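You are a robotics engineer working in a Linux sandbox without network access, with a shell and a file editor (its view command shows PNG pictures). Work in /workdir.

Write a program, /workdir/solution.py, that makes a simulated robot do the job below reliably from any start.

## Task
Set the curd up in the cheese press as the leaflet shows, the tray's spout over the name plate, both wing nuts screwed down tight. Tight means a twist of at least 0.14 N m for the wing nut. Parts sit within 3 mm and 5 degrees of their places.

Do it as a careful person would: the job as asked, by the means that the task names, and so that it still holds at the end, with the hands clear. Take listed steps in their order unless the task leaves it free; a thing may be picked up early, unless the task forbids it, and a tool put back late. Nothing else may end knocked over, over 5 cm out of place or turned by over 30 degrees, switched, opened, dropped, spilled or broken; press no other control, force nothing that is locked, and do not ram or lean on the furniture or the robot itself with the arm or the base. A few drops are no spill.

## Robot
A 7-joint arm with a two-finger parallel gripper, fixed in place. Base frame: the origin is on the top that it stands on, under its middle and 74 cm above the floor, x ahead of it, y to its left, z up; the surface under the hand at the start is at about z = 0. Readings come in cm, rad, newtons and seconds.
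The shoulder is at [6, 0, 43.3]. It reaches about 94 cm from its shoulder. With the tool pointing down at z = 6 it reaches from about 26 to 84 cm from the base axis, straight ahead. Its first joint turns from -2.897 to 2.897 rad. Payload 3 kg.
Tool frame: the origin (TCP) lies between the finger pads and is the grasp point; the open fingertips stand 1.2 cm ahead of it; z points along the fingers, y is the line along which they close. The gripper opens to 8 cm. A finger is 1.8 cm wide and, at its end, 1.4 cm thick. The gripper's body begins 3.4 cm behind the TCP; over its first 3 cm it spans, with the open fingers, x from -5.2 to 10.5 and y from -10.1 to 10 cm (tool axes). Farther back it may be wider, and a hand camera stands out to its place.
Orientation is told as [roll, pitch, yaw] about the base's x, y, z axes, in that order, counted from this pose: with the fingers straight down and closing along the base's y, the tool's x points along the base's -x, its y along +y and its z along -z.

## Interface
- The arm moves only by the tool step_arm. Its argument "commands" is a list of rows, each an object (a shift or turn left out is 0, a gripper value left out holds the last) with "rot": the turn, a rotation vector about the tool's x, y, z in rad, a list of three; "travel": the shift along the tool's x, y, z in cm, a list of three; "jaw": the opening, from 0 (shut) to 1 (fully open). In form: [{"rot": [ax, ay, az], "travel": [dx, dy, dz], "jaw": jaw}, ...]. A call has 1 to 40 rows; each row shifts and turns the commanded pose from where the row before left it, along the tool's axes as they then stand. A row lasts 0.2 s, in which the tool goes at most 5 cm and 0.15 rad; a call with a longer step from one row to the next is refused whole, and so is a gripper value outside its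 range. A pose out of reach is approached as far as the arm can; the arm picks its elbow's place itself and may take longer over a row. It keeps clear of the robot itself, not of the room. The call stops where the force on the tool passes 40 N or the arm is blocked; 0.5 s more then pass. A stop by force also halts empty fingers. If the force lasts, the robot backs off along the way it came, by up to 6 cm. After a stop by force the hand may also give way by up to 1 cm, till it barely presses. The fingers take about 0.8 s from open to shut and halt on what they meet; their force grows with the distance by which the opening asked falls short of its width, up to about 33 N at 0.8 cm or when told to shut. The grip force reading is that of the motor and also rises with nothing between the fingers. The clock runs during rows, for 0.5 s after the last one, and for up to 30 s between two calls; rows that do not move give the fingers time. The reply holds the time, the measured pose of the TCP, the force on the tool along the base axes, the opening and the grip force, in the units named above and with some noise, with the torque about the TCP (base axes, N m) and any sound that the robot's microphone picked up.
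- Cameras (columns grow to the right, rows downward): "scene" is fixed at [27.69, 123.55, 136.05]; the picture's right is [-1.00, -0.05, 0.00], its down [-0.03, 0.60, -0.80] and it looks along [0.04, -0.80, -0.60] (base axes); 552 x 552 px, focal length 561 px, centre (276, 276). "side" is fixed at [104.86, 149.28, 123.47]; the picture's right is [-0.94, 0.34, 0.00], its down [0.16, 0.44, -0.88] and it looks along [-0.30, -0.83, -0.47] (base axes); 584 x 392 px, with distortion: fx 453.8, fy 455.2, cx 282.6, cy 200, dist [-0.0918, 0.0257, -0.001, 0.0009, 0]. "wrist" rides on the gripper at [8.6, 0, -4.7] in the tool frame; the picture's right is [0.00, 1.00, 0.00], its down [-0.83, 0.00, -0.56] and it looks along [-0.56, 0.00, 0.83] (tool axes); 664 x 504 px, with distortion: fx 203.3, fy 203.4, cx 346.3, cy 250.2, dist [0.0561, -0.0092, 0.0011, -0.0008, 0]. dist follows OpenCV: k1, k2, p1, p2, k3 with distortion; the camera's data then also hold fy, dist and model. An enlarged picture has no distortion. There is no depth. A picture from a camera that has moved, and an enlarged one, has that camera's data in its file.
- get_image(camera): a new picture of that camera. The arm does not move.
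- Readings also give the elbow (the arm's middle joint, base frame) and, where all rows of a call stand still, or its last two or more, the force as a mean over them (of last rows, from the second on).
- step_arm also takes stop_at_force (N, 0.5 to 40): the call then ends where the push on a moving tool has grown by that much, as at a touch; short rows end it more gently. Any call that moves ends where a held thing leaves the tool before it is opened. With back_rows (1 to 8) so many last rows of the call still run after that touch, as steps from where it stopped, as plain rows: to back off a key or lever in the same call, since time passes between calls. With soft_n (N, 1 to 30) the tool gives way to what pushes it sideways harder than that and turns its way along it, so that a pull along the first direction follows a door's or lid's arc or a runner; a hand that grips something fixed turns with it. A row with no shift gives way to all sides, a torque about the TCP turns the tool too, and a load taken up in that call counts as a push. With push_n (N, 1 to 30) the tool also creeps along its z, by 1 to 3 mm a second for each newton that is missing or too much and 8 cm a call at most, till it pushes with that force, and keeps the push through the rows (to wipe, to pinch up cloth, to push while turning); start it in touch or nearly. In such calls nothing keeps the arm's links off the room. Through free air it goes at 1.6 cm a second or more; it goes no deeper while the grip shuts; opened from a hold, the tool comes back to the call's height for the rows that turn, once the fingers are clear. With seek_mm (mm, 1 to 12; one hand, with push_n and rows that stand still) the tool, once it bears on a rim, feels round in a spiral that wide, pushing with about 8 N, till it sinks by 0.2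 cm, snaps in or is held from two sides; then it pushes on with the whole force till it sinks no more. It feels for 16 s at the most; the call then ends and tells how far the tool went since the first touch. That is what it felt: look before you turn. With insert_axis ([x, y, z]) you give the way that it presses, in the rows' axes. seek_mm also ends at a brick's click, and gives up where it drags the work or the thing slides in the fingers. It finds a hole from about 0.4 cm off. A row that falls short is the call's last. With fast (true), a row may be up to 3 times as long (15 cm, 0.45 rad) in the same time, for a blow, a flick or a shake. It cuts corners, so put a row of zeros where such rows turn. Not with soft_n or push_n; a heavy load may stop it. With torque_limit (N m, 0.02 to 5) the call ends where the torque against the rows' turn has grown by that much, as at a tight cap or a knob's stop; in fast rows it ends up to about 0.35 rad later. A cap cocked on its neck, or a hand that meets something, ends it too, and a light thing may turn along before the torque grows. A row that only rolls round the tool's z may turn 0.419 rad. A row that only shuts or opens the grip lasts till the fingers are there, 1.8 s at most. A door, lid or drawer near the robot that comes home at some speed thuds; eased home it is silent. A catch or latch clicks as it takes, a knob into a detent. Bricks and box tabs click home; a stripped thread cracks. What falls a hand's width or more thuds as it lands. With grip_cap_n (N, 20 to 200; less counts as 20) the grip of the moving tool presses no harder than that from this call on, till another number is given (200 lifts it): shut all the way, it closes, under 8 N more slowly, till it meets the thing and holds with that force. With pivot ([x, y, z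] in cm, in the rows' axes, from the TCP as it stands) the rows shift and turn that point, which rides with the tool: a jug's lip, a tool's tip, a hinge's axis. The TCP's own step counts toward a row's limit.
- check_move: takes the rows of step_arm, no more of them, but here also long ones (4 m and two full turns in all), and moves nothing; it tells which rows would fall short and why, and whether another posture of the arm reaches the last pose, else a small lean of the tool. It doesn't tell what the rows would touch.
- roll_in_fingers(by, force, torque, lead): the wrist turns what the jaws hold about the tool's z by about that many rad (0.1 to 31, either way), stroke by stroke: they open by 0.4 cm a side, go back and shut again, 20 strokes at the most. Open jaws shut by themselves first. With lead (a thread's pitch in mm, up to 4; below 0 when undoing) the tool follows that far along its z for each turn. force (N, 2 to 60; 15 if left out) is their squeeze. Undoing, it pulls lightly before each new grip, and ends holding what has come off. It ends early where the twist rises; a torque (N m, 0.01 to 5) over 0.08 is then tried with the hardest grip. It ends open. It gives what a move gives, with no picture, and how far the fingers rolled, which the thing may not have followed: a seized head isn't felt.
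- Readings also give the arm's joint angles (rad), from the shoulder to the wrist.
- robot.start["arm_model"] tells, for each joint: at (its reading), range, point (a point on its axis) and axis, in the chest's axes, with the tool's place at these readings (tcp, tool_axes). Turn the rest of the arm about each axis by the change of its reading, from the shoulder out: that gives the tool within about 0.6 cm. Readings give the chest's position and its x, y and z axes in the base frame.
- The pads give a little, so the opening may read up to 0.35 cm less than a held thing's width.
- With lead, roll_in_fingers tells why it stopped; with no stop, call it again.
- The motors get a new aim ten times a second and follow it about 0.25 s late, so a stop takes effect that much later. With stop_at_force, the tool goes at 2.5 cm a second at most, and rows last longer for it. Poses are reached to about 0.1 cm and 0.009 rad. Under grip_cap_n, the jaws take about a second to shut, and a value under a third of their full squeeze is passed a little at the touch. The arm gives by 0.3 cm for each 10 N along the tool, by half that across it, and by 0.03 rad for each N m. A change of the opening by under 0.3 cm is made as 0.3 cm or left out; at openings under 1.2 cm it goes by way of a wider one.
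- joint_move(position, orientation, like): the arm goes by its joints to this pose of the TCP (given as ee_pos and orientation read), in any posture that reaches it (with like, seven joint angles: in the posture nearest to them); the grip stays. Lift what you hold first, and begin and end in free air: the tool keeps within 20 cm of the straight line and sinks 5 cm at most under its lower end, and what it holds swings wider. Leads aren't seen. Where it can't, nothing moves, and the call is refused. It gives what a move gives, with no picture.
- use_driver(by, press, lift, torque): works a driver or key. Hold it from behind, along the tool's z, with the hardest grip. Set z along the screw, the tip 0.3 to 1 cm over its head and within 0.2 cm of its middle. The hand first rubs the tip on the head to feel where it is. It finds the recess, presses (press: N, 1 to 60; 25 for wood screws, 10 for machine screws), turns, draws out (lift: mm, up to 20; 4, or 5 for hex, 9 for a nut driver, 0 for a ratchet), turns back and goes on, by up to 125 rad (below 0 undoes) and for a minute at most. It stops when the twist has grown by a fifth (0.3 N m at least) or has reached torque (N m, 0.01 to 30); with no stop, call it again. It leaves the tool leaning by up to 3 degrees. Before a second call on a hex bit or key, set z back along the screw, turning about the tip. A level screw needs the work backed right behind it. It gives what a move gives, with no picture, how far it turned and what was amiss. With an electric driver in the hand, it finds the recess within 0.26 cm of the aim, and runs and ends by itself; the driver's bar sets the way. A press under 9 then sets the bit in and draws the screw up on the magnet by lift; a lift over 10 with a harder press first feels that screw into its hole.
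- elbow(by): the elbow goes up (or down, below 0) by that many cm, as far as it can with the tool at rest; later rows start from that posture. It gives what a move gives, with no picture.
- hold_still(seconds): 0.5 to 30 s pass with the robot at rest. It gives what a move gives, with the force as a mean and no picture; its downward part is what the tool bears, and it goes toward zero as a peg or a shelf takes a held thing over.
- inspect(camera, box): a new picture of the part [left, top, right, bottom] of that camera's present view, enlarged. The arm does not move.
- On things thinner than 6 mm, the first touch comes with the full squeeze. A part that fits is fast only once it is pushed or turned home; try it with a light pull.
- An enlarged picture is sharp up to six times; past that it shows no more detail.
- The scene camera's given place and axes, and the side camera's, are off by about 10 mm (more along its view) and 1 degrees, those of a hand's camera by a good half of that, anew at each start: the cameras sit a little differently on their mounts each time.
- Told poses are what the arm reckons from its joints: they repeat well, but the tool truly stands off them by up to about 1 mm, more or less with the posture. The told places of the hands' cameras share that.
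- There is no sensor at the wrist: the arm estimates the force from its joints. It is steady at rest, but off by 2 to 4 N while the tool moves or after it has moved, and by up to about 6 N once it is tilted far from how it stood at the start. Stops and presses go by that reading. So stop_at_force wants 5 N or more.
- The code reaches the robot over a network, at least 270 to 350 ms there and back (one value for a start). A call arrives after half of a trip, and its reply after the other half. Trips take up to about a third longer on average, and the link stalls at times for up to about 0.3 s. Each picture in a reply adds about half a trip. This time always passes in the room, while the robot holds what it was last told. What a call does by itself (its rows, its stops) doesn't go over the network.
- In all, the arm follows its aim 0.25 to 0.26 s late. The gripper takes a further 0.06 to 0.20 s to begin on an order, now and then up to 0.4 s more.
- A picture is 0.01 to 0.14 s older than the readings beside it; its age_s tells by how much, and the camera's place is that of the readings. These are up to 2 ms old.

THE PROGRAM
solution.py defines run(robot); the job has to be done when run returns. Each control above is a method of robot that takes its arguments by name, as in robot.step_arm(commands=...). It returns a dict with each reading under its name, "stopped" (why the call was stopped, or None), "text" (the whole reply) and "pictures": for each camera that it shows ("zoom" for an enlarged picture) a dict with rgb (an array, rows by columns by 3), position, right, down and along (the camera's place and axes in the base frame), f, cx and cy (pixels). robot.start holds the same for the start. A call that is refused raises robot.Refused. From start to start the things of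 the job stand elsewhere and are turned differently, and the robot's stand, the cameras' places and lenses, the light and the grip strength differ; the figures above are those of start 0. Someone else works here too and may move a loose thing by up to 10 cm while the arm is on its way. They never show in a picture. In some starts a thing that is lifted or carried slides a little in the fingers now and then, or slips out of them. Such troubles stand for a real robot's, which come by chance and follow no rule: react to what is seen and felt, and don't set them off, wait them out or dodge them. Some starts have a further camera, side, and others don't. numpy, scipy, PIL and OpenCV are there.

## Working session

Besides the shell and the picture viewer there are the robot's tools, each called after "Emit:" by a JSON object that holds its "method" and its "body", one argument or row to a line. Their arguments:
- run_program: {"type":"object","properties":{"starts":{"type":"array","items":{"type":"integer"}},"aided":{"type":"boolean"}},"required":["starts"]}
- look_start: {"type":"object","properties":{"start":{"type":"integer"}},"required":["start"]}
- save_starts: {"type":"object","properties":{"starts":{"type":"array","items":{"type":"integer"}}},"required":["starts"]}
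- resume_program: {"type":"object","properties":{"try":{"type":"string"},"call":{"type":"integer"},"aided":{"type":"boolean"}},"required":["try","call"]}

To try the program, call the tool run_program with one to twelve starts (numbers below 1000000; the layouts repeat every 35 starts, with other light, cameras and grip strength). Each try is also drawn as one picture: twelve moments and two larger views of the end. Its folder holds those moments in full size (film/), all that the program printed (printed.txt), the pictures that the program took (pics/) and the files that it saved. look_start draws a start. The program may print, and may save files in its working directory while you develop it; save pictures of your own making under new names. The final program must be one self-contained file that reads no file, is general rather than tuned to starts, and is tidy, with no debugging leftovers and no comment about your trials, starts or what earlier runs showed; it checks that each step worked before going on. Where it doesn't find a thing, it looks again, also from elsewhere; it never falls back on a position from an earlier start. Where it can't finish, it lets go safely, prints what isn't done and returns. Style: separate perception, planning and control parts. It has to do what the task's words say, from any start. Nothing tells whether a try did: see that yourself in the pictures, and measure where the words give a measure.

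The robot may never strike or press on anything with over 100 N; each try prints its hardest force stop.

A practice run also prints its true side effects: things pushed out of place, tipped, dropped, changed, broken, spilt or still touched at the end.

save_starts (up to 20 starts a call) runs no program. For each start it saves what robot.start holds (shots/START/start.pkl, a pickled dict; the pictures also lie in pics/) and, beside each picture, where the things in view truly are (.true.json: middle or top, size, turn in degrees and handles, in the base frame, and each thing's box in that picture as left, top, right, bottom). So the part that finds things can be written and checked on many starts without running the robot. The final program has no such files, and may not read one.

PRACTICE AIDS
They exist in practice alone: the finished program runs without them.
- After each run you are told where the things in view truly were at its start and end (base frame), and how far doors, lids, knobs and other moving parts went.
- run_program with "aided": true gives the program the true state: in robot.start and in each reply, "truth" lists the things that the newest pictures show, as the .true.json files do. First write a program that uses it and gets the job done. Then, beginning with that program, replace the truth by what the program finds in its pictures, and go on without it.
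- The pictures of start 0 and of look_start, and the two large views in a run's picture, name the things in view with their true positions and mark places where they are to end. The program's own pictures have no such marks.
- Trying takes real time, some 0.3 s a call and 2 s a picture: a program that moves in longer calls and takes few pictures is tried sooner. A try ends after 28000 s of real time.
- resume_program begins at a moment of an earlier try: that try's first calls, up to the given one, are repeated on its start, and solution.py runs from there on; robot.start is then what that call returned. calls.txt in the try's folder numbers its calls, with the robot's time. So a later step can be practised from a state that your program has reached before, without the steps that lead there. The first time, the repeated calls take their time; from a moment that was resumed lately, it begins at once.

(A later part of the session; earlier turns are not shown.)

```bash
cd /workdir; cat src/g_control.py
```

```text
# ======================================================================================
# Control: moving the arm and taking pictures
# ======================================================================================

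CREEP, GENTLE = 0.14, 0.45
MAX_ROWS, LEG = 40, 14


class Setback(Exception):
    """Something went otherwise than planned, and the step has to be begun anew."""


class GiveUp(Exception):
    """The job cannot be finished."""


class Arm:
    def __init__(self, robot):
        self.robot = robot
        self.lens = robot.start["pictures"]["wrist"]
        self.mount = CAMERA_IN_TOOL
        self._read(robot.start)

    def _read(self, reply):
        lean = Rotation.from_euler("xyz", reply["orientation"]).as_matrix()
        self.tool = Pose(reply["ee_pos"], lean @ FINGERS_DOWN)
        self.width, self.joints = reply["width"], np.array(reply["joint angles"])
        self.force, self.torque = np.array(reply["contact_force"]), np.array(reply["ft_torque"])
        self.grip_force = reply["gripper_force"]
        return reply.get("stopped")

    def rows(self, poses, step=4.5):
        rows, here = [], self.tool
        for pose in poses:
            for there in straight(here, pose, step, 0.14):
                rows.append({"rot": rotvec(here.R.T @ there.R).tolist(),
                             "travel": here.local(there.p).tolist()})
                here = there
        return rows

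    def send(self, rows, **options):
        """Runs the rows; tells why the arm stopped, if it did."""
        for batch in np.array_split(rows, -(-len(rows) // MAX_ROWS)):
            stopped = self._read(self.robot.step_arm(commands=list(batch), **options))
            if stopped:
                return stopped
        return None

    def follow(self, poses, step=4.5, **options):
        return self.send(self.rows(poses, step), **options)

    def miss(self, pose):
        """How far the tool is off a pose, with a turn counted by what it does 8 cm away."""
        twist = pose.twist_from(self.tool)
        return max(np.linalg.norm(twist[:3]), 8 * np.linalg.norm(twist[3:]))

    def settle(self, pose, within=0.045):
        for _ in range(4):
            if self.miss(pose) < within:
                break
            if self.follow([pose], 2.0):
                raise Setback("the hand met something")

    def feel(self, pose, step, force):
        """Moves straight to a pose; tells whether a touch ended the move."""
        return self.follow([pose], step, stop_at_force=force)

    def roll(self, by, pace, jaws=None, **options):
        """Rolls about the tool's z by so many rad a row, first setting the jaws if told to."""
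        count = int(np.ceil(abs(by) / pace))
        first = [] if jaws is None else [{"jaw": jaws / FULL_OPENING}]
        return self.send(first + [{"rot": [0, 0, by / max(count, 1)]}] * count + [{}], **options)

    def reaches(self, poses):
        reply = self.robot.check_move(commands=self.rows(poses, 12.0)[:MAX_ROWS])
        return "fall short" not in reply["text"]

    def take_posture(self, joints):
        """Goes to other joint angles for the tool's present pose; tells whether it could."""
        lean = Rotation.from_matrix(self.tool.R @ FINGERS_DOWN).as_euler("xyz")
        try:
            self._read(self.robot.joint_move(position=self.tool.p.tolist(),
                                             orientation=lean.tolist(), like=joints.tolist()))
        except self.robot.Refused:
            return False
        return True

    def raise_elbow(self):
        self._read(self.robot.elbow(by=20))

    def wait(self, seconds):
        self._read(self.robot.hold_still(seconds=seconds))

    def set_jaws(self, *widths):
        """Takes the jaws through some widths, and on to the last if a stop halts them."""
        rows = [{"jaw": float(np.clip(width / FULL_OPENING, 0, 1))} for width in widths] + [{}]
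        if self.send(rows):
            self.send(rows[-2:])

    def seek_down(self):
        """Pressing lightly downward, feels round in a small spiral till the hand sinks."""
        self.send([{}, {}], push_n=5, seek_mm=3, insert_axis=(-self.tool.R[2]).tolist())

    def view(self, points=None, most=6.0):
        """A picture of the hand's camera, enlarged to the points if there are any."""
        if points is None:
            picture = self.robot.get_image(camera="wrist")["pictures"]["wrist"]
        else:
            whole = View(self.lens, np.zeros(3), self.width)
            whole.eye = self.tool @ self.mount
            pixels = whole.project(points).clip(0, whole.size)
            low, high = pixels.min(0), pixels.max(0)
            size = whole.size / np.clip(min(whole.size / np.maximum(high - low, 1)), 1, most)
            corner = np.clip((low + high - size) / 2, 0, whole.size - size)
            frame = [float(v) for v in (*corner, *(corner + size))]
            picture = self.robot.inspect(camera="wrist", box=frame)["pictures"]["zoom"]
        return View(picture, self.tool.p, self.width, self.mount)


def around(place, radius):
    return place + radius * np.vstack([np.eye(3), -np.eye(3)])


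def padded(body, margin):
    """The body's corners, moved out from its middle by a margin."""
    return body.corners + margin * unit(body.corners - body.middle)


class Rover:
    """Takes the hand about the scene, clear of what is known to stand there, and looks."""

    def __init__(self, robot):
        self.arm, self.kinematics = Arm(robot), Kinematics(robot.start)
        self.scene = self.planner = self.held = None
        self.grip_width = 0.0
        self.grey = np.zeros(3)

    def travel(self, target):
        if target is None:
            raise Setback("no free pose was found for the hand")
        for _ in range(3):
            if self.go_along(self.planner.route(self.arm.tool, target, self.arm.width, self.held)):
                return
        self.planner.unreached.append(target)
        raise Setback("the arm fell short of a pose")

    def go_along(self, route):
        """Follows a route leg by leg; where the arm falls short, backs off and tells False."""
        arm, way = self.arm, [self.arm.tool] + route
        for leg in np.array_split(np.arange(1, len(way)), -(-len(route) // LEG)):
            self.mend_posture()
            if arm.follow([way[k] for k in leg]):
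                self.check_hold()
                raise Setback("the hand was stopped on its way")
            if arm.miss(way[leg[-1]]) > 0.5:
                reached = int(np.argmin([arm.miss(pose) for pose in way[:leg[-1] + 1]]))
                arm.follow(way[max(reached - 4, 0):max(reached, 1)][::-1])
                return False
        if self.mend_posture():
            arm.settle(way[-1], 0.1)
        return True

    def mend_posture(self):
        """Brings back an elbow that has drifted aside; tells whether the arm had to move."""
        arm, kinematics = self.arm, self.kinematics
        (ideal,), (strain,) = kinematics.solve([arm.tool])
        if np.abs(arm.joints - ideal).max() < 0.35:
            return False
        clear = self.planner.keeps_clear(arm.width, self.held, 2.5)
        if (np.isfinite(strain) and clear(kinematics.sweep(arm.joints, ideal))
                and arm.take_posture(ideal)):
            return True
        if kinematics.elbow_height(ideal) - kinematics.elbow_height(arm.joints) > 0.5:
            arm.raise_elbow()
            return True
        return False

    def still_holds(self):
        arm = self.arm
        if self.held and (arm.width < max(0.08, 0.6 * self.grip_width) or arm.grip_force < 1.0):
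            arm.wait(1.5)
            if arm.width < max(0.08, 0.6 * self.grip_width) or arm.grip_force < 1.0:
                self.held = None
        return self.held is not None

    def check_hold(self):
        if self.held and not self.still_holds():
            raise Setback("the part has slipped from the fingers")

    def look(self, points=None, most=6.0):
        view = self.arm.view(points, most)
        if self.scene:
            screens = self.scene.screens + self.scene.loose
            if self.held:
                screens.append(self.held.placed(view.tool @ self.held.pose))
            view.balance(self.scene.board, screens, self.grey)
            self.grey = view.grey
        return view

    def look_from(self, points, distance, frame=None, **wishes):
        """Goes to a viewpoint for the points and takes a picture of them, or of a frame."""
        self.travel(self.planner.viewpoint(points, distance, self.arm.tool, **wishes))
        return self.look(points if frame is None else frame)

    def overview(self, azimuth):
        radial = turn(Z * azimuth)[:, 0]
        pose = Pose(np.r_[self.kinematics.shoulder[:2], 48] + 43 * radial,
                    tool_axes(azimuth, 15 * DEG))
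        if self.scene:
            self.travel(pose)
        else:
            self.arm.follow(arched(self.kinematics, self.arm.tool, pose, 40))
        return self.look()

    def calibrate(self):
        self.arm.set_jaws(FULL_OPENING)
        views = [self.look(self.arm.tool([(0.3, side * 4.9, 0.1)]), 5.5) for side in SIDES]
        score, mount = camera_mount(views)
        if score > 0.6:
            self.arm.mount = mount
        return score > 0.6

    def find_press(self):
        """Looks round for the press, and sets the scene up by it."""
        ahead, calibrated = self.kinematics.polar(self.arm.tool)[0], False
        for aside in (0, 35, -35, 70, -70, 15):
            overview = self.overview(np.clip(ahead + aside * DEG, -2.2, 2.2))
            calibrated = calibrated or self.calibrate()
            score, press = best(press_near(overview, place) for place in press_candidates(overview))
            if press:
                score, press = press_near(self.look(padded(press, 5)), press.pose.p)
            if score > SURE and calibrated:
                break
        else:
            raise GiveUp("the press was not found")
        if press.pose.local(np.zeros(3))[1] > 0:
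            press = press.turned(turn(Z * np.pi))
        overview.eye = overview.tool @ self.arm.mount
        self.set_scene(press, overview)
        self.check_name_plate(overview)
        return overview

    def set_scene(self, press, overview):
        self.scene = Scene(press)
        self.planner = Planner(self.kinematics, self.scene)
        overview.balance(self.scene.board, self.scene.screens, self.grey)
        self.grey = overview.grey
        self.scene.note_surroundings(overview, [])

    def check_name_plate(self, overview):
        """Makes sure of the side on which the name plate is, and turns the scene if need be."""
        press, yellow = self.scene.press, np.zeros(2)
        for side, slant in itertools.product(SIDES, (0.5,)):
            sight = unit(press.pose.R @ (0, -side * np.tan(slant), -1))
            view = self.look_from(press.pose([(x, 0, z) for x in (-12, 12) for z in (2, 18)]), 30,
                                  padded(press, 3), slant=slant, towards=sight)
            score, press = refit(press, [view], (0.6, 0.25), slack(1, 0.05, 0.1, 3))
            yellow = np.maximum(yellow, name_plate_sides(press, view))
            if abs(yellow[0] - yellow[1]) > 0.08:
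                break
        if yellow[1] > yellow[0]:
            self.set_scene(press.turned(turn(Z * np.pi)), overview)
        else:
            self.scene.press = press

    def measure_press(self):
        """Fixes the press's pose from two sides; seeks it afresh if it has been moved."""
        scene, views, sights = self.scene, [], []
        points = scene.press.pose([(x, y, 5) for x in (-8, 8) for y in (-6, 6)])
        for _ in range(2):
            views.append(self.look_from(points, 27, padded(scene.press, 2.5), slant=0.35,
                                        earlier=sights))
            sights.append(unit(points.mean(0) - views[-1].eye.p))
        leeway = slack(1, 0.05, 0.1, 3)
        score, press = refit(scene.press, views, (0.8, 0.4, 0.15), leeway, scene.stack, 0.4)
        if score < 0.35:
            view = self.look_from(points, 40, padded(scene.press, 12))
            score, press = best(press_near(view, place) for place in press_candidates(view))
            if score < 0.3:
                raise Setback("the press is not where it was")
            if press.pose.R[:, 0] @ scene.press.pose.R[:, 0] < 0:
                press = press.turned(turn(Z * np.pi))
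        scene.press = press
        scene.update()

    def survey(self, overview=None, spread=1.0, slant=0.0):
        """Pictures the board and the table round it tile by tile, and notes what lies there."""
        scene, views = self.scene, []
        for x, y in ((-26, -14), (-26, 10), (0, 10), (26, 10), (26, -14), (0, -14)):
            centre = np.array([x * spread, y * spread, 1])
            inner, frame = (scene.board.pose([centre + (a * wide, b * 0.88 * wide, 0)
                                              for a in SIDES for b in SIDES])
                            for wide in (8, 17 * spread))
            try:
                views.append(self.look_from(inner, 38, frame, slant=slant))
            except Setback as setback:
                print("A tile was left out:", setback)
        if overview:
            scene.note_surroundings(overview, views)
        scene.note_loose_parts(views)

    def examine(self, rough):
        """A close look from two sides at a part noted earlier: (the part, the views)."""
        scene, kind = self.scene, rough.kind
        screens = scene.screens + scene.others(rough)
        part, views, sights = rough, [], []
        for _ in range(3):
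            views.append(self.look_from(
                around(part.middle + 0.3 * Z, min(0.5 * kind.shape.reach, 0.6 * kind.shape.middle[2])),
                15 + 1.3 * kind.shape.reach, padded(part, 2.0), slant=0.45, earlier=sights))
            sights.append(unit(part.middle - views[-1].eye.p))
            score, found = locate(kind, part.middle, views[-2:], scene.ground, screens, len(views) > 1)
            if score < 0.5 * SURE:
                break
            part = found
            if len(views) > 1 and all(likeness(part, [view], screens, give=0.15) > 0.9 * SURE
                                      for view in views[-2:]):
                scene.loose = scene.others(rough) + [part]
                return part, views[-2:]
        scene.false_leads.append(rough)
        scene.loose = scene.others(rough)
        raise Setback(f"the {kind.name} is not where it was noted")
```

```bash
cd /workdir; cat src/h_job.py src/h_screw.py src/i_run.py
```

```text
# ======================================================================================
# Control: handling the parts
# ======================================================================================

HOVER_GAP = 2.2
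SOFT_GRIP = (3.2, 8.0)
NUDGES = [(0, 0), (0, 0), (0.17, 0), (-0.17, 0), (0, 0.17), (0, -0.17), (0.33, 0), (-0.33, 0)]


class Handler(Rover):
    def hover_over(self, part, tool, opening):
        """The pose from which the fingers go straight to a grip, with their tips over the part."""
        out = self.planner.way_out(tool)
        depth = (part.corners @ out).max() - (tool(finger_points(opening)) @ out).min()
        return self.kinematics.within_span(tool.shifted(out * max(depth + 2, 4)), 0, FULL_STRETCH)

    def pick_up(self, kind, pick, views):
        """Takes a part as planned; tells False if a last look showed it lying otherwise."""
        arm, scene, grip = self.arm, self.scene, pick.grip
        part = Part(kind, pick.part)
        others = scene.others(part)
        hover = self.hover_over(part, pick.tool, grip.opening)
        arm.set_jaws(grip.opening)
        self.travel(hover)
        if not arm.reaches([pick.tool]):
            self.planner.unreached.append(pick.tool)
            return False
        view, screens = self.look(padded(part, 1.5)), scene.screens + others
        seen = sharpened(part, [view, *views], scene.ground, screens, 0.25)[1]
        seen = fit(seen, [view], narrowing(0.2), slack(0.2, 0.01, 0.1, 1), screens)
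        if likeness(seen, [view], screens, 0.4) < 0.6 * SURE:
            raise Setback(f"the {part.kind.name} has gone from under the hand")
        shift = (seen.pose @ grip.tool).twist_from(pick.tool)
        if abs(shift[2]) > 0.25 or np.linalg.norm(shift[:2]) > 0.5 or angle(seen.pose.axis,
                                                                            part.pose.axis) > 0.14:
            scene.loose = others + [seen]
            views.append(view)
            return False
        shift *= (1, 1, 0, 0, 0, 1)
        tool, hover = pick.tool.nudged(shift), hover.nudged(shift)
        arm.settle(hover, 0.1)
        out = unit(hover.p - tool.p)
        touched = arm.feel(tool.shifted(0.6 * out), GENTLE, 7) or arm.feel(tool, CREEP, 6)
        if touched and (arm.tool.p - tool.p) @ out > 0.3:
            arm.follow([hover], 1.0)
            self.planner.unreached.append(pick.tool)
            raise Setback(f"the fingers met something on their way to the {part.kind.name}")
        if not self.close_on(kind, grip.width):
            arm.set_jaws(grip.opening)
            arm.follow([hover], 1.0)
            raise Setback(f"the fingers did not close on the {kind.name} as they should")
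        scene.loose, self.held = others, part.placed(grip.tool.inv())
        if arm.feel(tool.shifted(out), GENTLE, 15) or arm.follow([hover], 1.2):
            self.let_go(grip)
            raise Setback(f"the {kind.name} was not lifted")
        self.look_in_hand()
        return True

    def close_on(self, kind, width):
        """Shuts the fingers, by stages on a soft part; tells whether they hold what they should."""
        arm, asked = self.arm, width - 0.7
        if kind.soft:
            arm.set_jaws(width, width - 0.35, asked)
            for _ in range(3):
                if not SOFT_GRIP[0] < arm.grip_force < SOFT_GRIP[1]:
                    asked += 0.3 if arm.grip_force > SOFT_GRIP[0] else -0.3
                    arm.set_jaws(asked)
        else:
            arm.set_jaws(0.0)
        self.grip_width = arm.width
        return arm.grip_force > 2 if kind.soft else -0.45 < arm.width - width < 0.35

    def look_in_hand(self, beside=np.zeros((0, 3))):
        """Notes how the held part sits between the pads now, and gives the view."""
        self.check_hold()
        expected = self.held.placed(self.arm.tool @ self.held.pose)
        view = self.look(np.vstack([padded(expected, 1.0), beside]))
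        score, part = in_hand(expected.placed(view.tool @ self.held.pose), view)
        if score > 0.3:
            self.held = part.placed(view.tool.inv() @ part.pose)
        return view

    @property
    def grip(self):
        squash = 0.7 if self.held.kind.soft else 0.0
        return Grip(self.held.pose.inv(), self.arm.width + squash, 0.0, True)

    def let_go(self, grip):
        """Opens the fingers and draws them away; gives the part as it was when let go."""
        arm = self.arm
        part = self.held.placed(arm.tool @ self.held.pose)
        arm.set_jaws(grip.release)
        self.held = None
        arm.follow([self.hover_over(part, arm.tool, grip.release)], 1.2)
        return part

    def put_aside(self, upright):
        """Sets the held part down on a free spot of the board."""
        arm, grip = self.arm, self.grip
        part = self.held.placed(arm.tool @ self.held.pose)
        plan = self.planner.putting_aside(part, self.scene.loose)
        put = plan(grip) if upright else Choice()
        put = put if put.tool else plan(grip, part.pose.R)
        self.travel(put.tool and put.tool.shifted(3 * Z))
        self.look_in_hand()
        lowest = (put.tool @ self.held.pose)(part.shape.corners)[:, 2].min()
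        tool = put.tool.shifted(Z * max(BOARD_TOP + 0.06 - lowest, -0.1))
        arm.feel(tool.shifted(0.7 * Z), GENTLE, 6) or arm.feel(tool, CREEP, 6)
        part = self.let_go(grip)
        self.scene.loose.append(part)
        return part

    def guide_for(self, step):
        """The body by which a step's part is lined up, and how far a fit may move it."""
        scene = self.scene
        top = scene.press.pose @ Pose([step.side * POST_X, 0, POST_TOP])
        if step.side or step.kind is CROSSBAR_KIND:
            return Body(POST_TIP if step.side else POST_PAIR, top), slack(0.2, 0.015, 0.1, 0.15)
        below = {FOLLOWER_KIND: MOULD_KIND, BLOCK_KIND: FOLLOWER_KIND}.get(step.kind)
        if below:
            return next(p for p in scene.stack if p.kind is below), slack(0.2, 0.03, 0.3, 1)
        return scene.press, slack(0.1, 0.02, 0.05, 0.4)

    def sight_seat(self, step):
        """With the part in hand over its seat, measures both; gives the seat's pose."""
        guide, leeway = self.guide_for(step)
        seat = seat_of(step, self.scene.press)
        view = self.look_in_hand(padded(guide, 0.7) if guide.shape is not POST_TIP
                                 else around(guide.pose.p - 0.7 * Z, 1.3))
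        screens = [self.held.placed(view.tool @ self.held.pose)] + [
            body for body in self.scene.stack if body.shape is not guide.shape]
        shifts = [0 * X] + [0.2 * R[0] for R in yaws(6)] * (guide.shape in (POST_TIP, POST_PAIR))
        score, seen = best(refit(guide.placed(guide.pose.shifted(shift)), [view], (0.4, 0.15),
                                 leeway, screens, 0.15) for shift in shifts)
        if score < 0.2:
            raise Setback("the seat is not seen where it was")
        if guide.shape is PRESS:
            self.scene.press = seen
        return Pose(np.r_[seen.pose.p[:2], seat.p[2]],
                    seen.pose.R if guide.shape in (PRESS, POST_PAIR) else seat.R)

    def squared_to(self, seat):
        """The tool's pose that has the held part upright on a seat, turned as little as may be."""
        kind, R = self.held.kind, self.arm.tool.R @ self.held.pose.R
        if kind in (TRAY_KIND, CROSSBAR_KIND):
            R = max(seat.R @ yaws(kind.turns), key=lambda other: np.sum(other * R))
        return Pose(seat.p, swing(R[:, 2], Z) @ R) @ self.held.pose.inv()

    def insert(self, step):
        """Brings the held part down its guide onto its seat, and lets it go."""
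        arm, kind = self.arm, step.kind
        put = self.planner.insertion(step, self.grip)
        if not put.tool:
            raise Setback(f"the {kind.name} cannot be seated as it sits in the fingers")
        entry, drop = kind.entry - kind.seat, put.part.p[2] - seat_of(step, self.scene.press).p[2]
        to_lookout = Z * (entry + HOVER_GAP)
        if kind is CROSSBAR_KIND:
            to_lookout = to_lookout - 5.0 * self.scene.press.pose.R[:, 1]
        self.travel(put.tool.shifted(to_lookout - drop * Z))
        for nudge in NUDGES:
            tool = self.squared_to(self.sight_seat(step))
            if arm.miss(tool.shifted(to_lookout)) > 0.35:
                arm.settle(tool.shifted(to_lookout), 0.1)
                tool = self.squared_to(self.sight_seat(step))
            across = unit(tool.R[:, 1] * (1, 1, 0))
            aim = tool.shifted(nudge[0] * np.cross(Z, across) + nudge[1] * across)
            arm.settle(aim.shifted(Z * to_lookout[2]), 0.5)
            if self.lower(aim, entry, drop) and (kind is not NUT_KIND or self.start_thread()):
                return self.let_go(self.grip)
            arm.follow([arm.tool.shifted(Z * (tool.p[2] + to_lookout[2] - arm.tool.p[2]))], 1.0)
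            arm.settle(tool.shifted(to_lookout), 0.3)
        raise Setback(f"the {kind.name} does not go onto its seat")

    def lower(self, tool, entry, drop):
        """Lowers the hand to drop over a pose, past a guide's entry; tells if it got there."""
        arm, kind = self.arm, self.held.kind
        enough = drop + kind.proud

        def height():
            return arm.tool.p[2] - tool.p[2]

        def sink(goal, step, force):
            """A touch that comes twice at one height is real, and the way past it is felt for."""
            while height() > enough or goal < drop:
                before = height()
                if height() < goal or not arm.feel(arm.tool.shifted((goal - before) * Z), step, force):
                    break
                if height() < enough or not self.still_holds():
                    return False
                if height() > before - 0.08:
                    if height() > kind.seeks_below:
                        return False
                    arm.seek_down()
                    if height() > before - 0.25 or height() < enough:
                        return False
            return True

        if not arm.feel(tool.shifted((entry + 0.6) * Z), GENTLE, 6):
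            arm.settle(tool.shifted((entry + 0.6) * Z))
            if entry - drop < 1.3 or (sink(entry - 0.5, CREEP, 6) and sink(drop + 0.6, GENTLE, 8)):
                sink(drop - 0.08, CREEP, 6)
        self.check_hold()
        return height() < enough

    def start_thread(self):
        """Turns the held nut on the post's tip, and tells whether a light pull finds it fast."""
        arm, nut = self.arm, self.arm.tool(self.held.pose.p)
        arm.follow([turned_about(nut, arm.tool, -by) for by in np.linspace(0, STARTING_TURN, 15)[1:]],
                   push_n=5, torque_limit=0.7)
        fast = arm.feel(arm.tool.shifted(0.6 * Z), CREEP, 7)
        return bool(fast) and self.still_holds()

    def look_at_seat(self, step, rotation):
        """(likeness, part, views) for what shows on a step's seat, from two sides."""
        scene, kind = self.scene, step.kind
        ideal = Part(kind, Pose(seat_of(step, scene.press).p, swing(rotation[:, 2], Z) @ rotation))
        views, sights = [], []
        for _ in range(2):
            views.append(self.look_from(
                around(ideal.middle + kind.shape.middle[2] * Z, 0.4), 12 + 1.2 * kind.shape.reach,
                padded(ideal, 1.2), slant=0.5, earlier=sights))
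            sights.append(unit(ideal.middle - views[-1].eye.p))
        starts = [ideal.placed(ideal.pose.shifted(rise * Z)) for rise in (0, 0.3, 1.2)]
        if kind is NUT_KIND:
            starts = [ideal.placed(ideal.pose.shifted(rise * Z)).turned(R)
                      for rise in (0, -0.5) for R in yaws(8, np.pi)]
        _, seen = best(refit(start, views, (0.5, 0.25, 0.12), slack(0.3, 0.2, 3, 8), scene.screens, 0.2)
                       for start in starts)
        if kind is TRAY_KIND:
            seen = by_its_spout(seen, views, scene.screens)[1]
        return likeness(seen, views, scene.screens, 0.2, give=0.1), seen, views

    def check_seat(self, step, rotation, least=0.25):
        """Notes the part that shows on a seat as seated, or as loose; gives it and the views."""
        score, part, views = self.look_at_seat(step, rotation)
        if score < least:
            raise Setback(f"no {step.kind.name} is seen on its seat")
        if sits_in_place(step, part, self.scene.press):
            self.scene.note_seated(step, part)
        else:
            self.scene.loose = self.scene.others(part) + [part]
        return part, views


# ======================================================================================
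# Control: screwing the wing nuts down
# ======================================================================================

STROKE, WING_LAG = 210 * DEG, 40 * DEG
ROUND_HUB, CLEAR_OF_WINGS, OVER_NUT = 1.95, 5.2, 1.85
NEAR_WASHER = WASHER_KIND.seat + 0.5 + 0.27
FAST, SLOW, INCH = 0.41, 0.08, 0.035
# The twist is read to about 0.15 N m, so the aim lies well over the 0.14 N m that is asked.
TIGHT = 0.55
BEARING = 5.0


class Screwer(Handler):
    """Turns a nut half a turn a stroke: the pads stand loosely round its hub and push its wings."""

    def nut_on(self, step):
        return Part(NUT_KIND, self.scene.press.pose @ self.scene.seated[step])

    def stroke_pose(self, nut, left):
        """The tool on a nut, with so much of the stroke still before it."""
        kinematics = self.kinematics
        yaw = (kinematics.polar(nut.pose)[0] - (kinematics.low[6] + kinematics.high[6]) / 2
               - STROKE / 2 + left)
        return Pose(nut.pose.p + OVER_NUT * Z, tool_axes(yaw))

    def stroke_left(self, nut):
        left = heading(self.arm.tool.R) - heading(self.stroke_pose(nut, 0).R)
        return (left + 1) % (2 * np.pi) - 1

    def measure_nut(self, step):
        """With the open fingers round a nut, looks at it from both ends of a stroke."""
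        arm, nut, views = self.arm, self.nut_on(step), []
        for left in sorted((0.0, STROKE), key=lambda left: abs(left - self.stroke_left(nut))):
            arm.roll(self.stroke_left(nut) - left, FAST, CLEAR_OF_WINGS)
            views.append(self.look(padded(nut, 0.9)))
        score, seen = best(refit(nut.turned(R), views, (0.4,), slack(0.3, 0.3, 0.3, 15), (), 0.4)
                           for R in yaws(8, np.pi))
        if score < 0.4:
            raise Setback("the wing nut is not seen on its post")
        self.scene.note_seated(step, seen)

    def reach_round_nut(self, step):
        tool = self.stroke_pose(self.nut_on(step), 0.0)
        self.arm.set_jaws(CLEAR_OF_WINGS)
        self.travel(tool.shifted(3 * Z))
        if self.arm.feel(tool, GENTLE, 7):
            raise Setback("the fingers met something beside the wing nut")
        self.measure_nut(step)

    def stroke(self, step, pace):
        """One stroke; tells whether it ended with the nut tight.

        Wings that resist force the pads apart, so the grip force tells a real twist from noise.
        """
        arm, nut = self.arm, self.nut_on(step)
        wings = heading(nut.pose.R) - heading(self.stroke_pose(nut, 0).R)
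        to_turn = (wings - WING_LAG - 0.2) % np.pi + 0.2
        left = min(to_turn + WING_LAG, STROKE)
        arm.roll(self.stroke_left(nut) - left, FAST, CLEAR_OF_WINGS)
        arm.settle(self.stroke_pose(nut, left), 0.09)
        idle, jaws, tight = arm.torque[2], ROUND_HUB, False
        for _ in range(20):
            bearing = arm.grip_force > BEARING and jaws is None
            arm.roll(INCH if bearing else left, pace, jaws, torque_limit=0.3 if pace < FAST else 0.6)
            left, jaws = self.stroke_left(nut), None
            tight = arm.grip_force > 2 * BEARING and arm.torque[2] - idle > TIGHT
            if tight or left < (-0.2 if arm.grip_force > BEARING else 0.05):
                break
        arm.set_jaws(CLEAR_OF_WINGS)
        turned = max(0.0, to_turn - left)
        self.scene.seated[step] = self.scene.press.pose.inv() @ Pose(
            nut.pose.p - Z * turned / (2 * np.pi) * THREAD_PITCH, turn(-Z * turned) @ nut.pose.R)
        return tight

    def leave_nut(self):
        self.arm.set_jaws(CLEAR_OF_WINGS)
        self.arm.follow([self.arm.tool.shifted(4 * Z)], 1.5)

    def run_down(self, step):
        """Spins a nut down till it is about to bear on its washer."""
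        self.reach_round_nut(step)
        while self.scene.seated[step].p[2] > NEAR_WASHER:
            before = self.scene.seated[step].p[2]
            for _ in range(5):
                if self.scene.seated[step].p[2] > NEAR_WASHER and self.stroke(step, FAST):
                    return self.leave_nut()
            expected = self.scene.seated[step].p[2]
            self.measure_nut(step)
            if before - expected > 0.2 > 2 * (before - self.scene.seated[step].p[2]):
                raise Setback("the wing nut does not follow the thread")
        return self.leave_nut()

    def tighten(self, step):
        self.reach_round_nut(step)
        if not any(self.stroke(step, SLOW) for _ in range(12)):
            raise Setback("the wing nut does not come tight")
        self.measure_nut(step)
        self.leave_nut()


# ======================================================================================
# Control: the job
# ======================================================================================

MOST_SETBACKS = 9


class Job(Screwer):
    def __init__(self, robot):
        super().__init__(robot)
        self.tightened = []

    def prepare(self):
        for _ in range(3):
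            try:
                self.survey(self.find_press())
                return self.measure_press()
            except Setback as setback:
                print("While looking round:", setback)
        raise GiveUp("the press could not be measured")

    def fetch(self, step):
        """Takes a part for a step from where it lies to its seat, laying it anew if need be."""
        scene, moves = self.scene, 0
        seat = seat_of(step, scene.press)
        noted = sorted((part for part in scene.loose if part.kind is step.kind),
                       key=lambda part: np.linalg.norm((part.middle - seat.p)[:2]) > 3)
        if not noted:
            raise Setback("none is in sight")
        part, views = self.examine(noted[0])
        if step.kind is not NUT_KIND and sits_in_place(step, part, scene.press):
            return scene.note_seated(step, part)
        for _ in range(8):
            transfer = self.planner.transfer(part, step, moves)
            if not transfer:
                raise Setback("no way to take it was found")
            if not self.pick_up(step.kind, transfer.pick, views):
                part = min((p for p in scene.loose if p.kind is step.kind),
                           key=lambda p: np.linalg.norm(p.middle - part.middle))
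            elif not transfer.to_seat:
                part, views = self.examine(self.put_aside(transfer.put.part.axis[2] > 0.85))
                moves += 1
            elif step.kind is NUT_KIND:
                return scene.note_seated(step, self.insert(step))
            else:
                part, views = self.check_seat(step, self.insert(step).pose.R)
                if step in scene.seated:
                    return None
        raise Setback("it was not brought into a good grip")

    def carry_out(self, step, tight=False):
        """Works on a step till it is done, taking stock anew after each setback."""
        for setbacks in range(MOST_SETBACKS):
            try:
                if setbacks:
                    self.recover(step, setbacks)
                if step not in self.scene.seated:
                    self.fetch(step)
                if step.kind is NUT_KIND and (self.scene.seated[step].p[2] > NEAR_WASHER):
                    self.run_down(step)
                if tight:
                    self.tighten(step)
                    self.tightened.append(step)
                return
            except Setback as setback:
                print(f"Setback with the {step.kind.name}: {setback}")
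        raise GiveUp(f"the {step.kind.name} gave too many setbacks")

    def free_hand(self):
        """Puts down what the hand holds, opens it and lifts it."""
        if self.still_holds():
            self.put_aside(True)
        self.arm.set_jaws(min(max(self.arm.width + 1.0, 3.0), FULL_OPENING))
        self.arm.follow([self.kinematics.within_span(self.arm.tool.shifted(4 * Z), 0, FULL_STRETCH)])

    def recover(self, step, setbacks):
        """Frees the hand and looks for the step's part: on its seat, then all round."""
        scene, seat = self.scene, seat_of(step, self.scene.press)
        left_there = not self.still_holds() and np.linalg.norm((self.arm.tool.p - seat.p)[:2]) < 10
        self.free_hand()
        scene.seated.pop(step, None)
        scene.update()
        self.measure_press()
        if left_there or step.kind is NUT_KIND:
            score, part, _ = self.look_at_seat(step, seat.R)
            if score > SURE and sits_in_place(step, part, scene.press):
                return scene.note_seated(step, part)
        return self.survey(spread=1.0 + 0.25 * (setbacks % 3 == 0), slant=0.4 * (setbacks % 2 == 0))

    def run(self):
        self.prepare()
        for step in LEAFLET_STEPS:
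            self.carry_out(step)
        for step in reversed(NUT_STEPS):
            self.carry_out(step, tight=True)

    def left_to_do(self):
        seated = self.scene.seated if self.scene else ()
        return ([f"seat a {step.kind.name}" for step in LEAFLET_STEPS if step not in seated]
                + ["tighten a wing nut" for step in NUT_STEPS if step not in self.tightened])

    def withdraw(self):
        """Lets go safely and takes the hand well clear."""
        arm = self.arm
        try:
            self.free_hand()
        except Setback:
            if self.still_holds():
                arm.feel(arm.tool.shifted(-arm.tool.p[2] * Z), GENTLE, 6)
                self.let_go(self.grip)
        arm.follow([self.kinematics.within_span(arm.tool.shifted(Z * max(0, 34 - arm.tool.p[2])),
                                                *WRIST_SPAN)])


def run(robot):
    job = Job(robot)
    try:
        job.run()
        print("The press is set up, and both wing nuts are tight.")
    except (GiveUp, robot.Refused) as reason:
        print(f"Stopped, as {reason}. Not done: {', '.join(job.left_to_do())}.")
    job.withdraw()
```

```bash
cd /workdir; cat devhooks.py; cat mock.py; cat lg.sh; cat dl.py; cat x_a.py
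```

```text
# ---- development hooks (not in the final build)
import pickle as _pk, time as _tm, os as _os, traceback as _tb
from PIL import Image as _Im, ImageDraw as _Dr
cv2.setNumThreads(1)
np.set_printoptions(precision=2, suppress=True, linewidth=200)
_D = dict(n=0, calls=0, t=0.0, k=0)
_print = print
def print(*a):
    with open('log.txt', 'a') as f: _print(f"[{_D['calls']}|{_D['t']:.0f}]", *a, file=f)
class _Spy:
    def __init__(s, r): s.r = r; s.start = r.start; s.Refused = r.Refused
    def __getattr__(s, n):
        f = getattr(s.r, n)
        def g(**k):
            _D['calls'] += 1; r = f(**k); _D['t'] = r.get('time', _D['t'])
            if r.get('stopped'): print('     STOP', r['stopped'].split(';')[0].replace('stopped in ', '').replace('the force on the tool changed by as much as was asked', 'F')[:90], r.get('ee_pos'), r.get('contact_force'))
            _D['text'] = r.get('text', '')
            if 'gripper_force' in r: _D['gf'] = r['gripper_force']
            if r.get('sound') or r.get('sounds') or 'heard' in r.get('text', ''): print('     SOUND', [l for l in r['text'].split('\n') if 'sound' in l or 'heard' in l])
            if n == 'check_move' and 'short' in r['text']: print('     check', r['text'][:200])
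            return r
        return g
def _ov(view, bodies, label, screens=()):
    im = np.ascontiguousarray((255 * np.clip(view.rgb / 255., 0, 1) ** .75).astype(np.uint8))
    for b, c in zip(bodies, [(255, 0, 255), (0, 255, 255)] * 9):
        (P,), T, (vis,) = b.shape.edges(b.pose.local([view.eye.p])); W = b.pose(P[vis])
        for u in view.project(W[view.shows(W, screens)]): cv2.circle(im, (int(u[0] * 16), int(u[1] * 16)), 18, c, -1, cv2.LINE_AA, 4)
    cv2.putText(im, f"{_D['calls']} {label}", (5, 28), 0, .9, (255, 255, 0), 2); _D['k'] += 1
    _Im.fromarray(im).save(f"ov_{_D['calls']:04d}_{_D['k'] % 10}_{label.split()[0]}.jpg", quality=85)
def _dump(name, **k):
    def enc(v):
        if isinstance(v, View): return ('View', {a: enc(b) for a, b in v.__dict__.items() if a not in ('screens', 'rgb')}, cv2.imencode('.png', v.rgb)[1], v.opening)
        if isinstance(v, Part): return ('Part', v.kind.name, v.pose.p, v.pose.R)
        if isinstance(v, Body): return ('Body', [n for n, s in globals().items() if s is v.shape][0], v.pose.p, v.pose.R)
        if isinstance(v, Pose): return ('Pose', v.p, v.R)
        if isinstance(v, list): return [enc(x) for x in v]
        return v
    _pk.dump({a: enc(b) for a, b in k.items()}, open(name, 'wb'))
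def _dec(v):
    if isinstance(v, list): return [_dec(x) for x in v]
    if isinstance(v, tuple) and v and isinstance(v[0], str):
        if v[0] == 'Pose': return Pose(*v[1:])
        if v[0] == 'Part': return Part([s.kind for s in LEAFLET_STEPS if s.kind.name == v[1]][0], Pose(*v[2:]))
        if v[0] == 'Body': return Body(globals()[v[1]], Pose(*v[2:]))
        if v[0] == 'View':
            w = View.__new__(View); w.__dict__.update({a: _dec(b) for a, b in v[1].items()}); w.rgb = cv2.imdecode(v[2], 1)
            w.screens = [Body(hand_shape(round(v[3], 1)), w.tool)]; return w
    return v
def _state(job):
    S = job.scene
    return dict(press=S.press, board=S.board, leaflets=S.leaflets, cloth=cv2.imencode('.png', np.uint8(S.cloth.heights * 20))[1], centre=S.cloth.centre, loose=S.loose,
                seated=[[LEAFLET_STEPS.index(s), p] for s, p in S.seated.items()], mount=job.arm.mount, grey=job.grey)
def _scene(d):
    S = Scene(d['press']); S.board, S.leaflets, S.loose = d['board'], d['leaflets'], d['loose']; S.cloth = Relief(d['centre']); S.cloth.heights[:] = cv2.imdecode(d['cloth'], 0) / 20
    S.seated = {LEAFLET_STEPS[i]: p for i, p in d['seated']}; S.update(); return S
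def _load(f): return {a: _dec(b) for a, b in _pk.load(open(f, 'rb')).items()}
def _desc(job, p):
    B = job.scene.press.pose; return f"{p.kind.name} at {B.local(p.middle)} axis {B.R.T @ p.pose.axis}"
def _wrap(owner, name):
    def deco(f):
        old = owner[name] if isinstance(owner, dict) else getattr(owner, name)
        new = lambda *a, **k: f(old, *a, **k)
        owner.__setitem__(name, new) if isinstance(owner, dict) else setattr(owner, name, new)
    return deco
@_wrap(View, '__init__')
def _(old, s, pic, tcp, opening, *a): s.opening = opening; old(s, pic, tcp, opening, *a)
@_wrap(Rover, 'look')
def _(old, s, *a, **k): v = old(s, *a, **k); _D['views'] = _D.get('views', [])[-5:] + [v]; return v
@_wrap(Rover, 'survey')
def _(old, s, *a, **k):
    old(s, *a, **k); print('SURVEY', [f"{p.kind.name[:3]}{s.scene.press.pose.local(p.middle)[:2].round()}" for p in s.scene.loose])
    _dump(f"survey_{_D['calls']}.pkl", views=_D['views'], **_state(s))
@_wrap(Rover, 'measure_press')
def _(old, s):
    old(s); P = s.scene.press; print('press', P.pose.p, round(rotvec(P.pose.R)[2] / DEG, 2), round(support(P, _D['views'][-2:], s.scene.stack, .4), 2))
@_wrap(Rover, 'examine')
def _(old, s, rough):
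    try: p, views = old(s, rough)
    except Setback:
        _dump(f"exam_{_D['calls']}.pkl", views=_D['views'][-3:], part=rough, **_state(s)); _ov(_D['views'][-1], [rough], 'notfound'); raise
    _dump(f"exam_{_D['calls']}.pkl", views=views, part=p, **_state(s))
    print(' exam', _desc(s, p), [round(float(likeness(p, [v], s.scene.screens)), 2) for v in views]); _ov(views[-1], [p], 'exam'); return p, views
@_wrap(Planner, 'transfer')
def _(old, s, part, step, *a):
    t = _tm.process_time(); r = old(s, part, step, *a)
    if r.pick: print(f"  plan seat={r.to_seat} {r.pick.cost:.1f}+{r.put.cost:.1f} tilt {angle(r.pick.tool.axis, -Z) / DEG:.0f}>{angle(r.put.tool.axis, -Z) / DEG:.0f} lean {angle(r.put.part.axis, Z) / DEG:.0f} grip {r.pick.grip.tool.p} w {r.pick.grip.width:.1f} cpu {_tm.process_time() - t:.0f}")
    return r
@_wrap(globals(), 'in_hand')
def _(old, e, view):
    sc, p = old(e, view); d = p.pose.twist_from(e.pose); T = view.tool.R.T
    print(f"  hand {sc:.2f} d {T @ (p.middle - e.middle)} rot {(T @ d[3:] / DEG).round(1)} w {view.opening}"); _ov(view, [p], 'hand')
    _dump(f"hand_{_D['calls']}.pkl", view=view, expected=e, part=p); return sc, p
@_wrap(Handler, 'sight_seat')
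def _(old, s, step):
    a = seat_of(step, s.scene.press); g = s.guide_for(step)[0]; r = old(s, step); print('  seat shift', r.p - a.p)
    _dump(f"seat_{_D['calls']}.pkl", view=_D['views'][-1], guide=g, held=s.held, **_state(s))
    if g.shape is not PRESS: _ov(_D['views'][-1], [g.placed(Pose(np.r_[r.p[:2], g.pose.p[2]], g.pose.R))], 'guide')
    return r
@_wrap(Handler, 'lower')
def _(old, s, tool, entry, drop):
    r = old(s, tool, entry, drop); print('  lower', r, s.arm.tool.p - tool.p, 'drop', round(drop, 2), 'F', s.arm.force); return r
@_wrap(Handler, 'look_at_seat')
def _(old, s, step, R):
    sc, p, views = old(s, step, R); _ov(views[-1], [p], 'seated', s.scene.screens); _dump(f"check_{_D['calls']}.pkl", views=views, part=p, **_state(s))
    print(f"  seat check {step.kind.name}: {sc:.2f} off {p.pose.p - seat_of(step, s.scene.press).p} tilt {angle(p.pose.axis, Z) / DEG:.1f}", 'ok' if sits_in_place(step, p, s.scene.press) else 'BAD'); return sc, p, views
@_wrap(Handler, 'close_on')
def _(old, s, kind, w):
    r = old(s, kind, w)
    if kind.soft or not r: print('  close', r, w, s.arm.width, s.arm.grip_force)
    return r
@_wrap(Arm, 'seek_down')
def _(old, s):
    a = s.tool.p; old(s); print('  SEEK', s.tool.p - a, _D['text'].split('\n')[0][:200])
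@_wrap(Screwer, 'start_thread')
def _(old, s):
    z = s.arm.tool.p[2]; r = old(s); print('  thread', r, round(s.arm.tool.p[2] - z, 2), s.arm.force, s.arm.torque); return r
@_wrap(Screwer, 'measure_nut')
def _(old, s, step):
    a = s.nut_on(step)
    try: old(s, step)
    finally: _dump(f"nut_{_D['calls']}.pkl", views=_D['views'][-2:], part=a, **_state(s))
    b = s.nut_on(step); print(f"  nut {step.side} z {b.pose.p[2]:.2f} d {b.pose.p - a.pose.p} dyaw {((heading(b.pose.R) - heading(a.pose.R)) / DEG + 90) % 180 - 90:.0f} sup {support(b, _D['views'][-2:], (), .4):.2f} q {s.arm.joints}"); _ov(_D['views'][-1], [b], 'nut')
@_wrap(Screwer, 'stroke')
def _(old, s, step, pace):
    _D['loaded'] = []; r = old(s, step, pace)
    if r or len(_D['loaded']) > 2: print(f"   stroke {step.side} z {s.nut_on(step).pose.p[2]:.2f} {r} left {s.stroke_left(s.nut_on(step)) / DEG:.0f} T/w/gf {' '.join(_D['loaded'])}")
    return r
@_wrap(Arm, 'roll')
def _(old, s, *a, **k):
    r = old(s, *a, **k); _D.setdefault('loaded', []).append(f"{s.torque[2]}/{s.width}/{_D['gf']}"); return r
@_wrap(Job, 'carry_out')
def _(old, s, step, tight=False):
    if step not in s.scene.seated or tight: _dump(f"state_{_D['calls']}.pkl", **_state(s)); print('STEP', step.kind.name, step.side, 'tight' * tight, f'cpu {_tm.process_time():.0f}')
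    old(s, step, tight)
@_wrap(Job, 'prepare')
def _(old, s):
    if not RESUME: return old(s)
    d = _load(RESUME); s.scene = _scene(d); s.planner = Planner(s.kinematics, s.scene); s.arm.mount, s.grey = d['mount'], d['grey']
@_wrap(globals(), 'run')
def _(old, robot):
    r = _Spy(robot)
    if RESUME:
        _D['calls'] = int(RESUME.split('_')[-1][:-4]); f = _os.path.dirname(RESUME) + '/start.pkl'
        st = _pk.load(open(f if _os.path.exists(f) else '/workdir/shots/%d/start.pkl' % (int(RESUME.split('start')[1].split('/')[0]) % 35), 'rb'))
        r.start = {**st, **robot.start, 'pictures': st['pictures'], 'chest position': st['chest position'], 'chest axes': st['chest axes']}
    _pk.dump({**r.start, 'pictures': {'wrist': r.start['pictures']['wrist']}}, open('start.pkl', 'wb'))
    try: old(r)
    except Exception as e: print(_tb.format_exc()[-1200:]); _print(repr(e))
    print('END cpu', round(_tm.process_time()))
# kinematic mock with stubbed vision: catches plain code errors in the control part.  usage: mock.py survey.pkl start
import sys,os,pickle,glob
os.makedirs('/tmp/mock',exist_ok=True); os.chdir('/tmp/mock')
if os.path.exists('log.txt'): os.remove('log.txt')
exec(open('/workdir/solution.py').read())
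st=pickle.load(open(f'/workdir/shots/{sys.argv[2]}/start.pkl','rb')); d=_load('/workdir/'+sys.argv[1])
class Rob:
    class Refused(Exception): pass
    def __init__(s): s.start=st; s.T=Pose(st['ee_pos'],Rotation.from_euler('xyz',st['orientation']).as_matrix()@FINGERS_DOWN); s.w=8; s.t=0; s.n=0
    def rep(s,stop=None): return {'ee_pos':s.T.p.round(2).tolist(),'orientation':Rotation.from_matrix(s.T.R@FINGERS_DOWN).as_euler('xyz').tolist(),'width':s.w,'joint angles':[0]*7,'contact_force':[0,0,0],'ft_torque':[0,0,.3*(s.w<3)*(s.n%4==3)*3],'stopped':stop,'time':s.t,'gripper_force':(5 if 5<s.w<6 else 30) if G.get('w') else 15*(s.n%4==3 and s.w<3),'text':''}
    def step_arm(s,commands,**o):
        assert 1<=len(commands)<=40; import json; json.dumps(commands); json.dumps(o)
        for r in commands:
            a,t=np.array(r.get('rot',[0,0,0])),np.array(r.get('travel',[0,0,0])); s.t+=.2
            assert np.linalg.norm(t)<=5 and np.linalg.norm(a)<=(.419 if not a[:2].any() and not t.any() else .15),r
            s.T=s.T@Pose(t,turn(a))
            if 'jaw' in r:
                assert 0<=r['jaw']<=1; s.w=max(8*r['jaw'],G.get('w',0) if r['jaw']*8<G.get('w',0) else 0)
        if 'torque_limit' in o and 'push_n' not in o and abs(commands[-2]['rot'][2])<.2:
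            s.n+=1
            if s.n%4==3: return s.rep('torque')
        if G.get('pull') and 'stop_at_force' in o: G['pull']=0; return s.rep('force')
        if 'push_n' in o: G['pull']=1
        return s.rep()
    def hold_still(s,seconds): return s.rep()
    def check_move(s,commands): return {'text':'every row is in reach'}
    def inspect(s,**k): return {'pictures':{'zoom':s.get_image()['pictures']['wrist']}}
    def get_image(s,**k):
        R=s.T.R@CAMERA_IN_TOOL.R; return {'pictures':{'wrist':{**{a:b for a,b in st['pictures']['wrist'].items() if a!='dist'},'right':R[:,0],'down':R[:,1],'along':R[:,2]}}}
G={}
_ov=_dump=lambda *a,**k:None
fit=lambda b,*a,**k:b; support=lambda *a,**k:.8; likeness=lambda *a,**k:.8; locate=lambda kind,place,*a,**k:(.8,min((p for p in J[0].scene.loose if p.kind is kind),key=lambda p:np.linalg.norm(p.middle-place)))
by_its_spout=lambda t,*a:(.5,t); sharpened=lambda p,*a,**k:(.8,p); J=[]
def prep(s): J.append(s); s.scene=_scene(d); s.planner=Planner(s.kinematics,s.scene)
Job.prepare=prep
Scene.note_loose_parts=lambda *a:None
_pu=Handler.pick_up
def pu(s,kind,pick,*a,**k): G['w']=pick.grip.width; return _pu(s,kind,pick,*a,**k)
Handler.pick_up=pu
_lg=Handler.let_go
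def lg(s,*a,**k):
    G['w']=0; p=_lg(s,*a,**k)
    return p if p.pose.axis[2]>.99 else p.placed(Pose(np.r_[p.middle[:2],1.2]))
Handler.let_go=lg
if len(sys.argv)>3: exec(open('/workdir/'+sys.argv[3]).read())
run(Rob())
#!/bin/bash
# lg.sh run [from] [to] : compact log
awk -v a=${2:-0} -v b=${3:-99999} '{split($1,x,/[\[|]/); if (x[2]>=a && x[2]<=b) print}' runs/$1/log.txt | sed 's/  */ /g; s/\[ /[/g; s/|[0-9]*\]/]/' | cut -c1-${W:-150}
# offline: full source + dev loaders
import sys,glob,time,pickle
for f in sorted(glob.glob('/workdir/src/[a-z]_*.py')): exec(compile(open(f).read(),f,'exec'))
_h=open('/workdir/devhooks.py').read(); _p=print
exec(_h[:_h.index('@_wrap(View')]); print=_p
_d=open('/workdir/dv.py').read(); exec(_d[_d.index('from mont'):])
def run(robot):
    robot.start={**robot.start,"pictures":pickle_start()["pictures"]}; arm=Arm(robot); K=Kinematics(pickle_start())
    def show(t,r): arm._read(r); _print(t,r['time'],np.round(r['ee_pos'],1),np.round(r['joint angles'],2),r['elbow'],r.get('stopped'),[l[44:150] for l in r['text'].split('\n') if 'reach' in l])
    out=unit(np.r_[arm.tool.p[:2]-K.shoulder[:2],0])
    show('roll',robot.step_arm(commands=[{'rot':[0,0,-0.14]}]*5))
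    show('e',robot.elbow(by=30))
    show('out',robot.step_arm(commands=arm.rows([arm.tool.shifted(out*2+Z)])))
    show('e',robot.elbow(by=30))
    show('out',robot.step_arm(commands=arm.rows([arm.tool.shifted(out*10+12*Z)])))
    show('e',robot.elbow(by=30))
    _print(K.solve([arm.tool])[0].round(2))
    show('out',robot.step_arm(commands=arm.rows([arm.tool.shifted(out*6+12*Z)])))
    show('e',robot.elbow(by=30))
    _print(K.solve([arm.tool])[0].round(2))
    lean = Rotation.from_matrix(arm.tool.R @ FINGERS_DOWN).as_euler("xyz")
    r=robot.joint_move(position=arm.tool.p.tolist(),orientation=lean.tolist(),like=K.solve([arm.tool])[0][0].tolist()); show('j',r); _print(r['text'][:900])
def pickle_start(): return _pk.load(open('/workdir/runs/018_start44/start.pkl','rb'))
```

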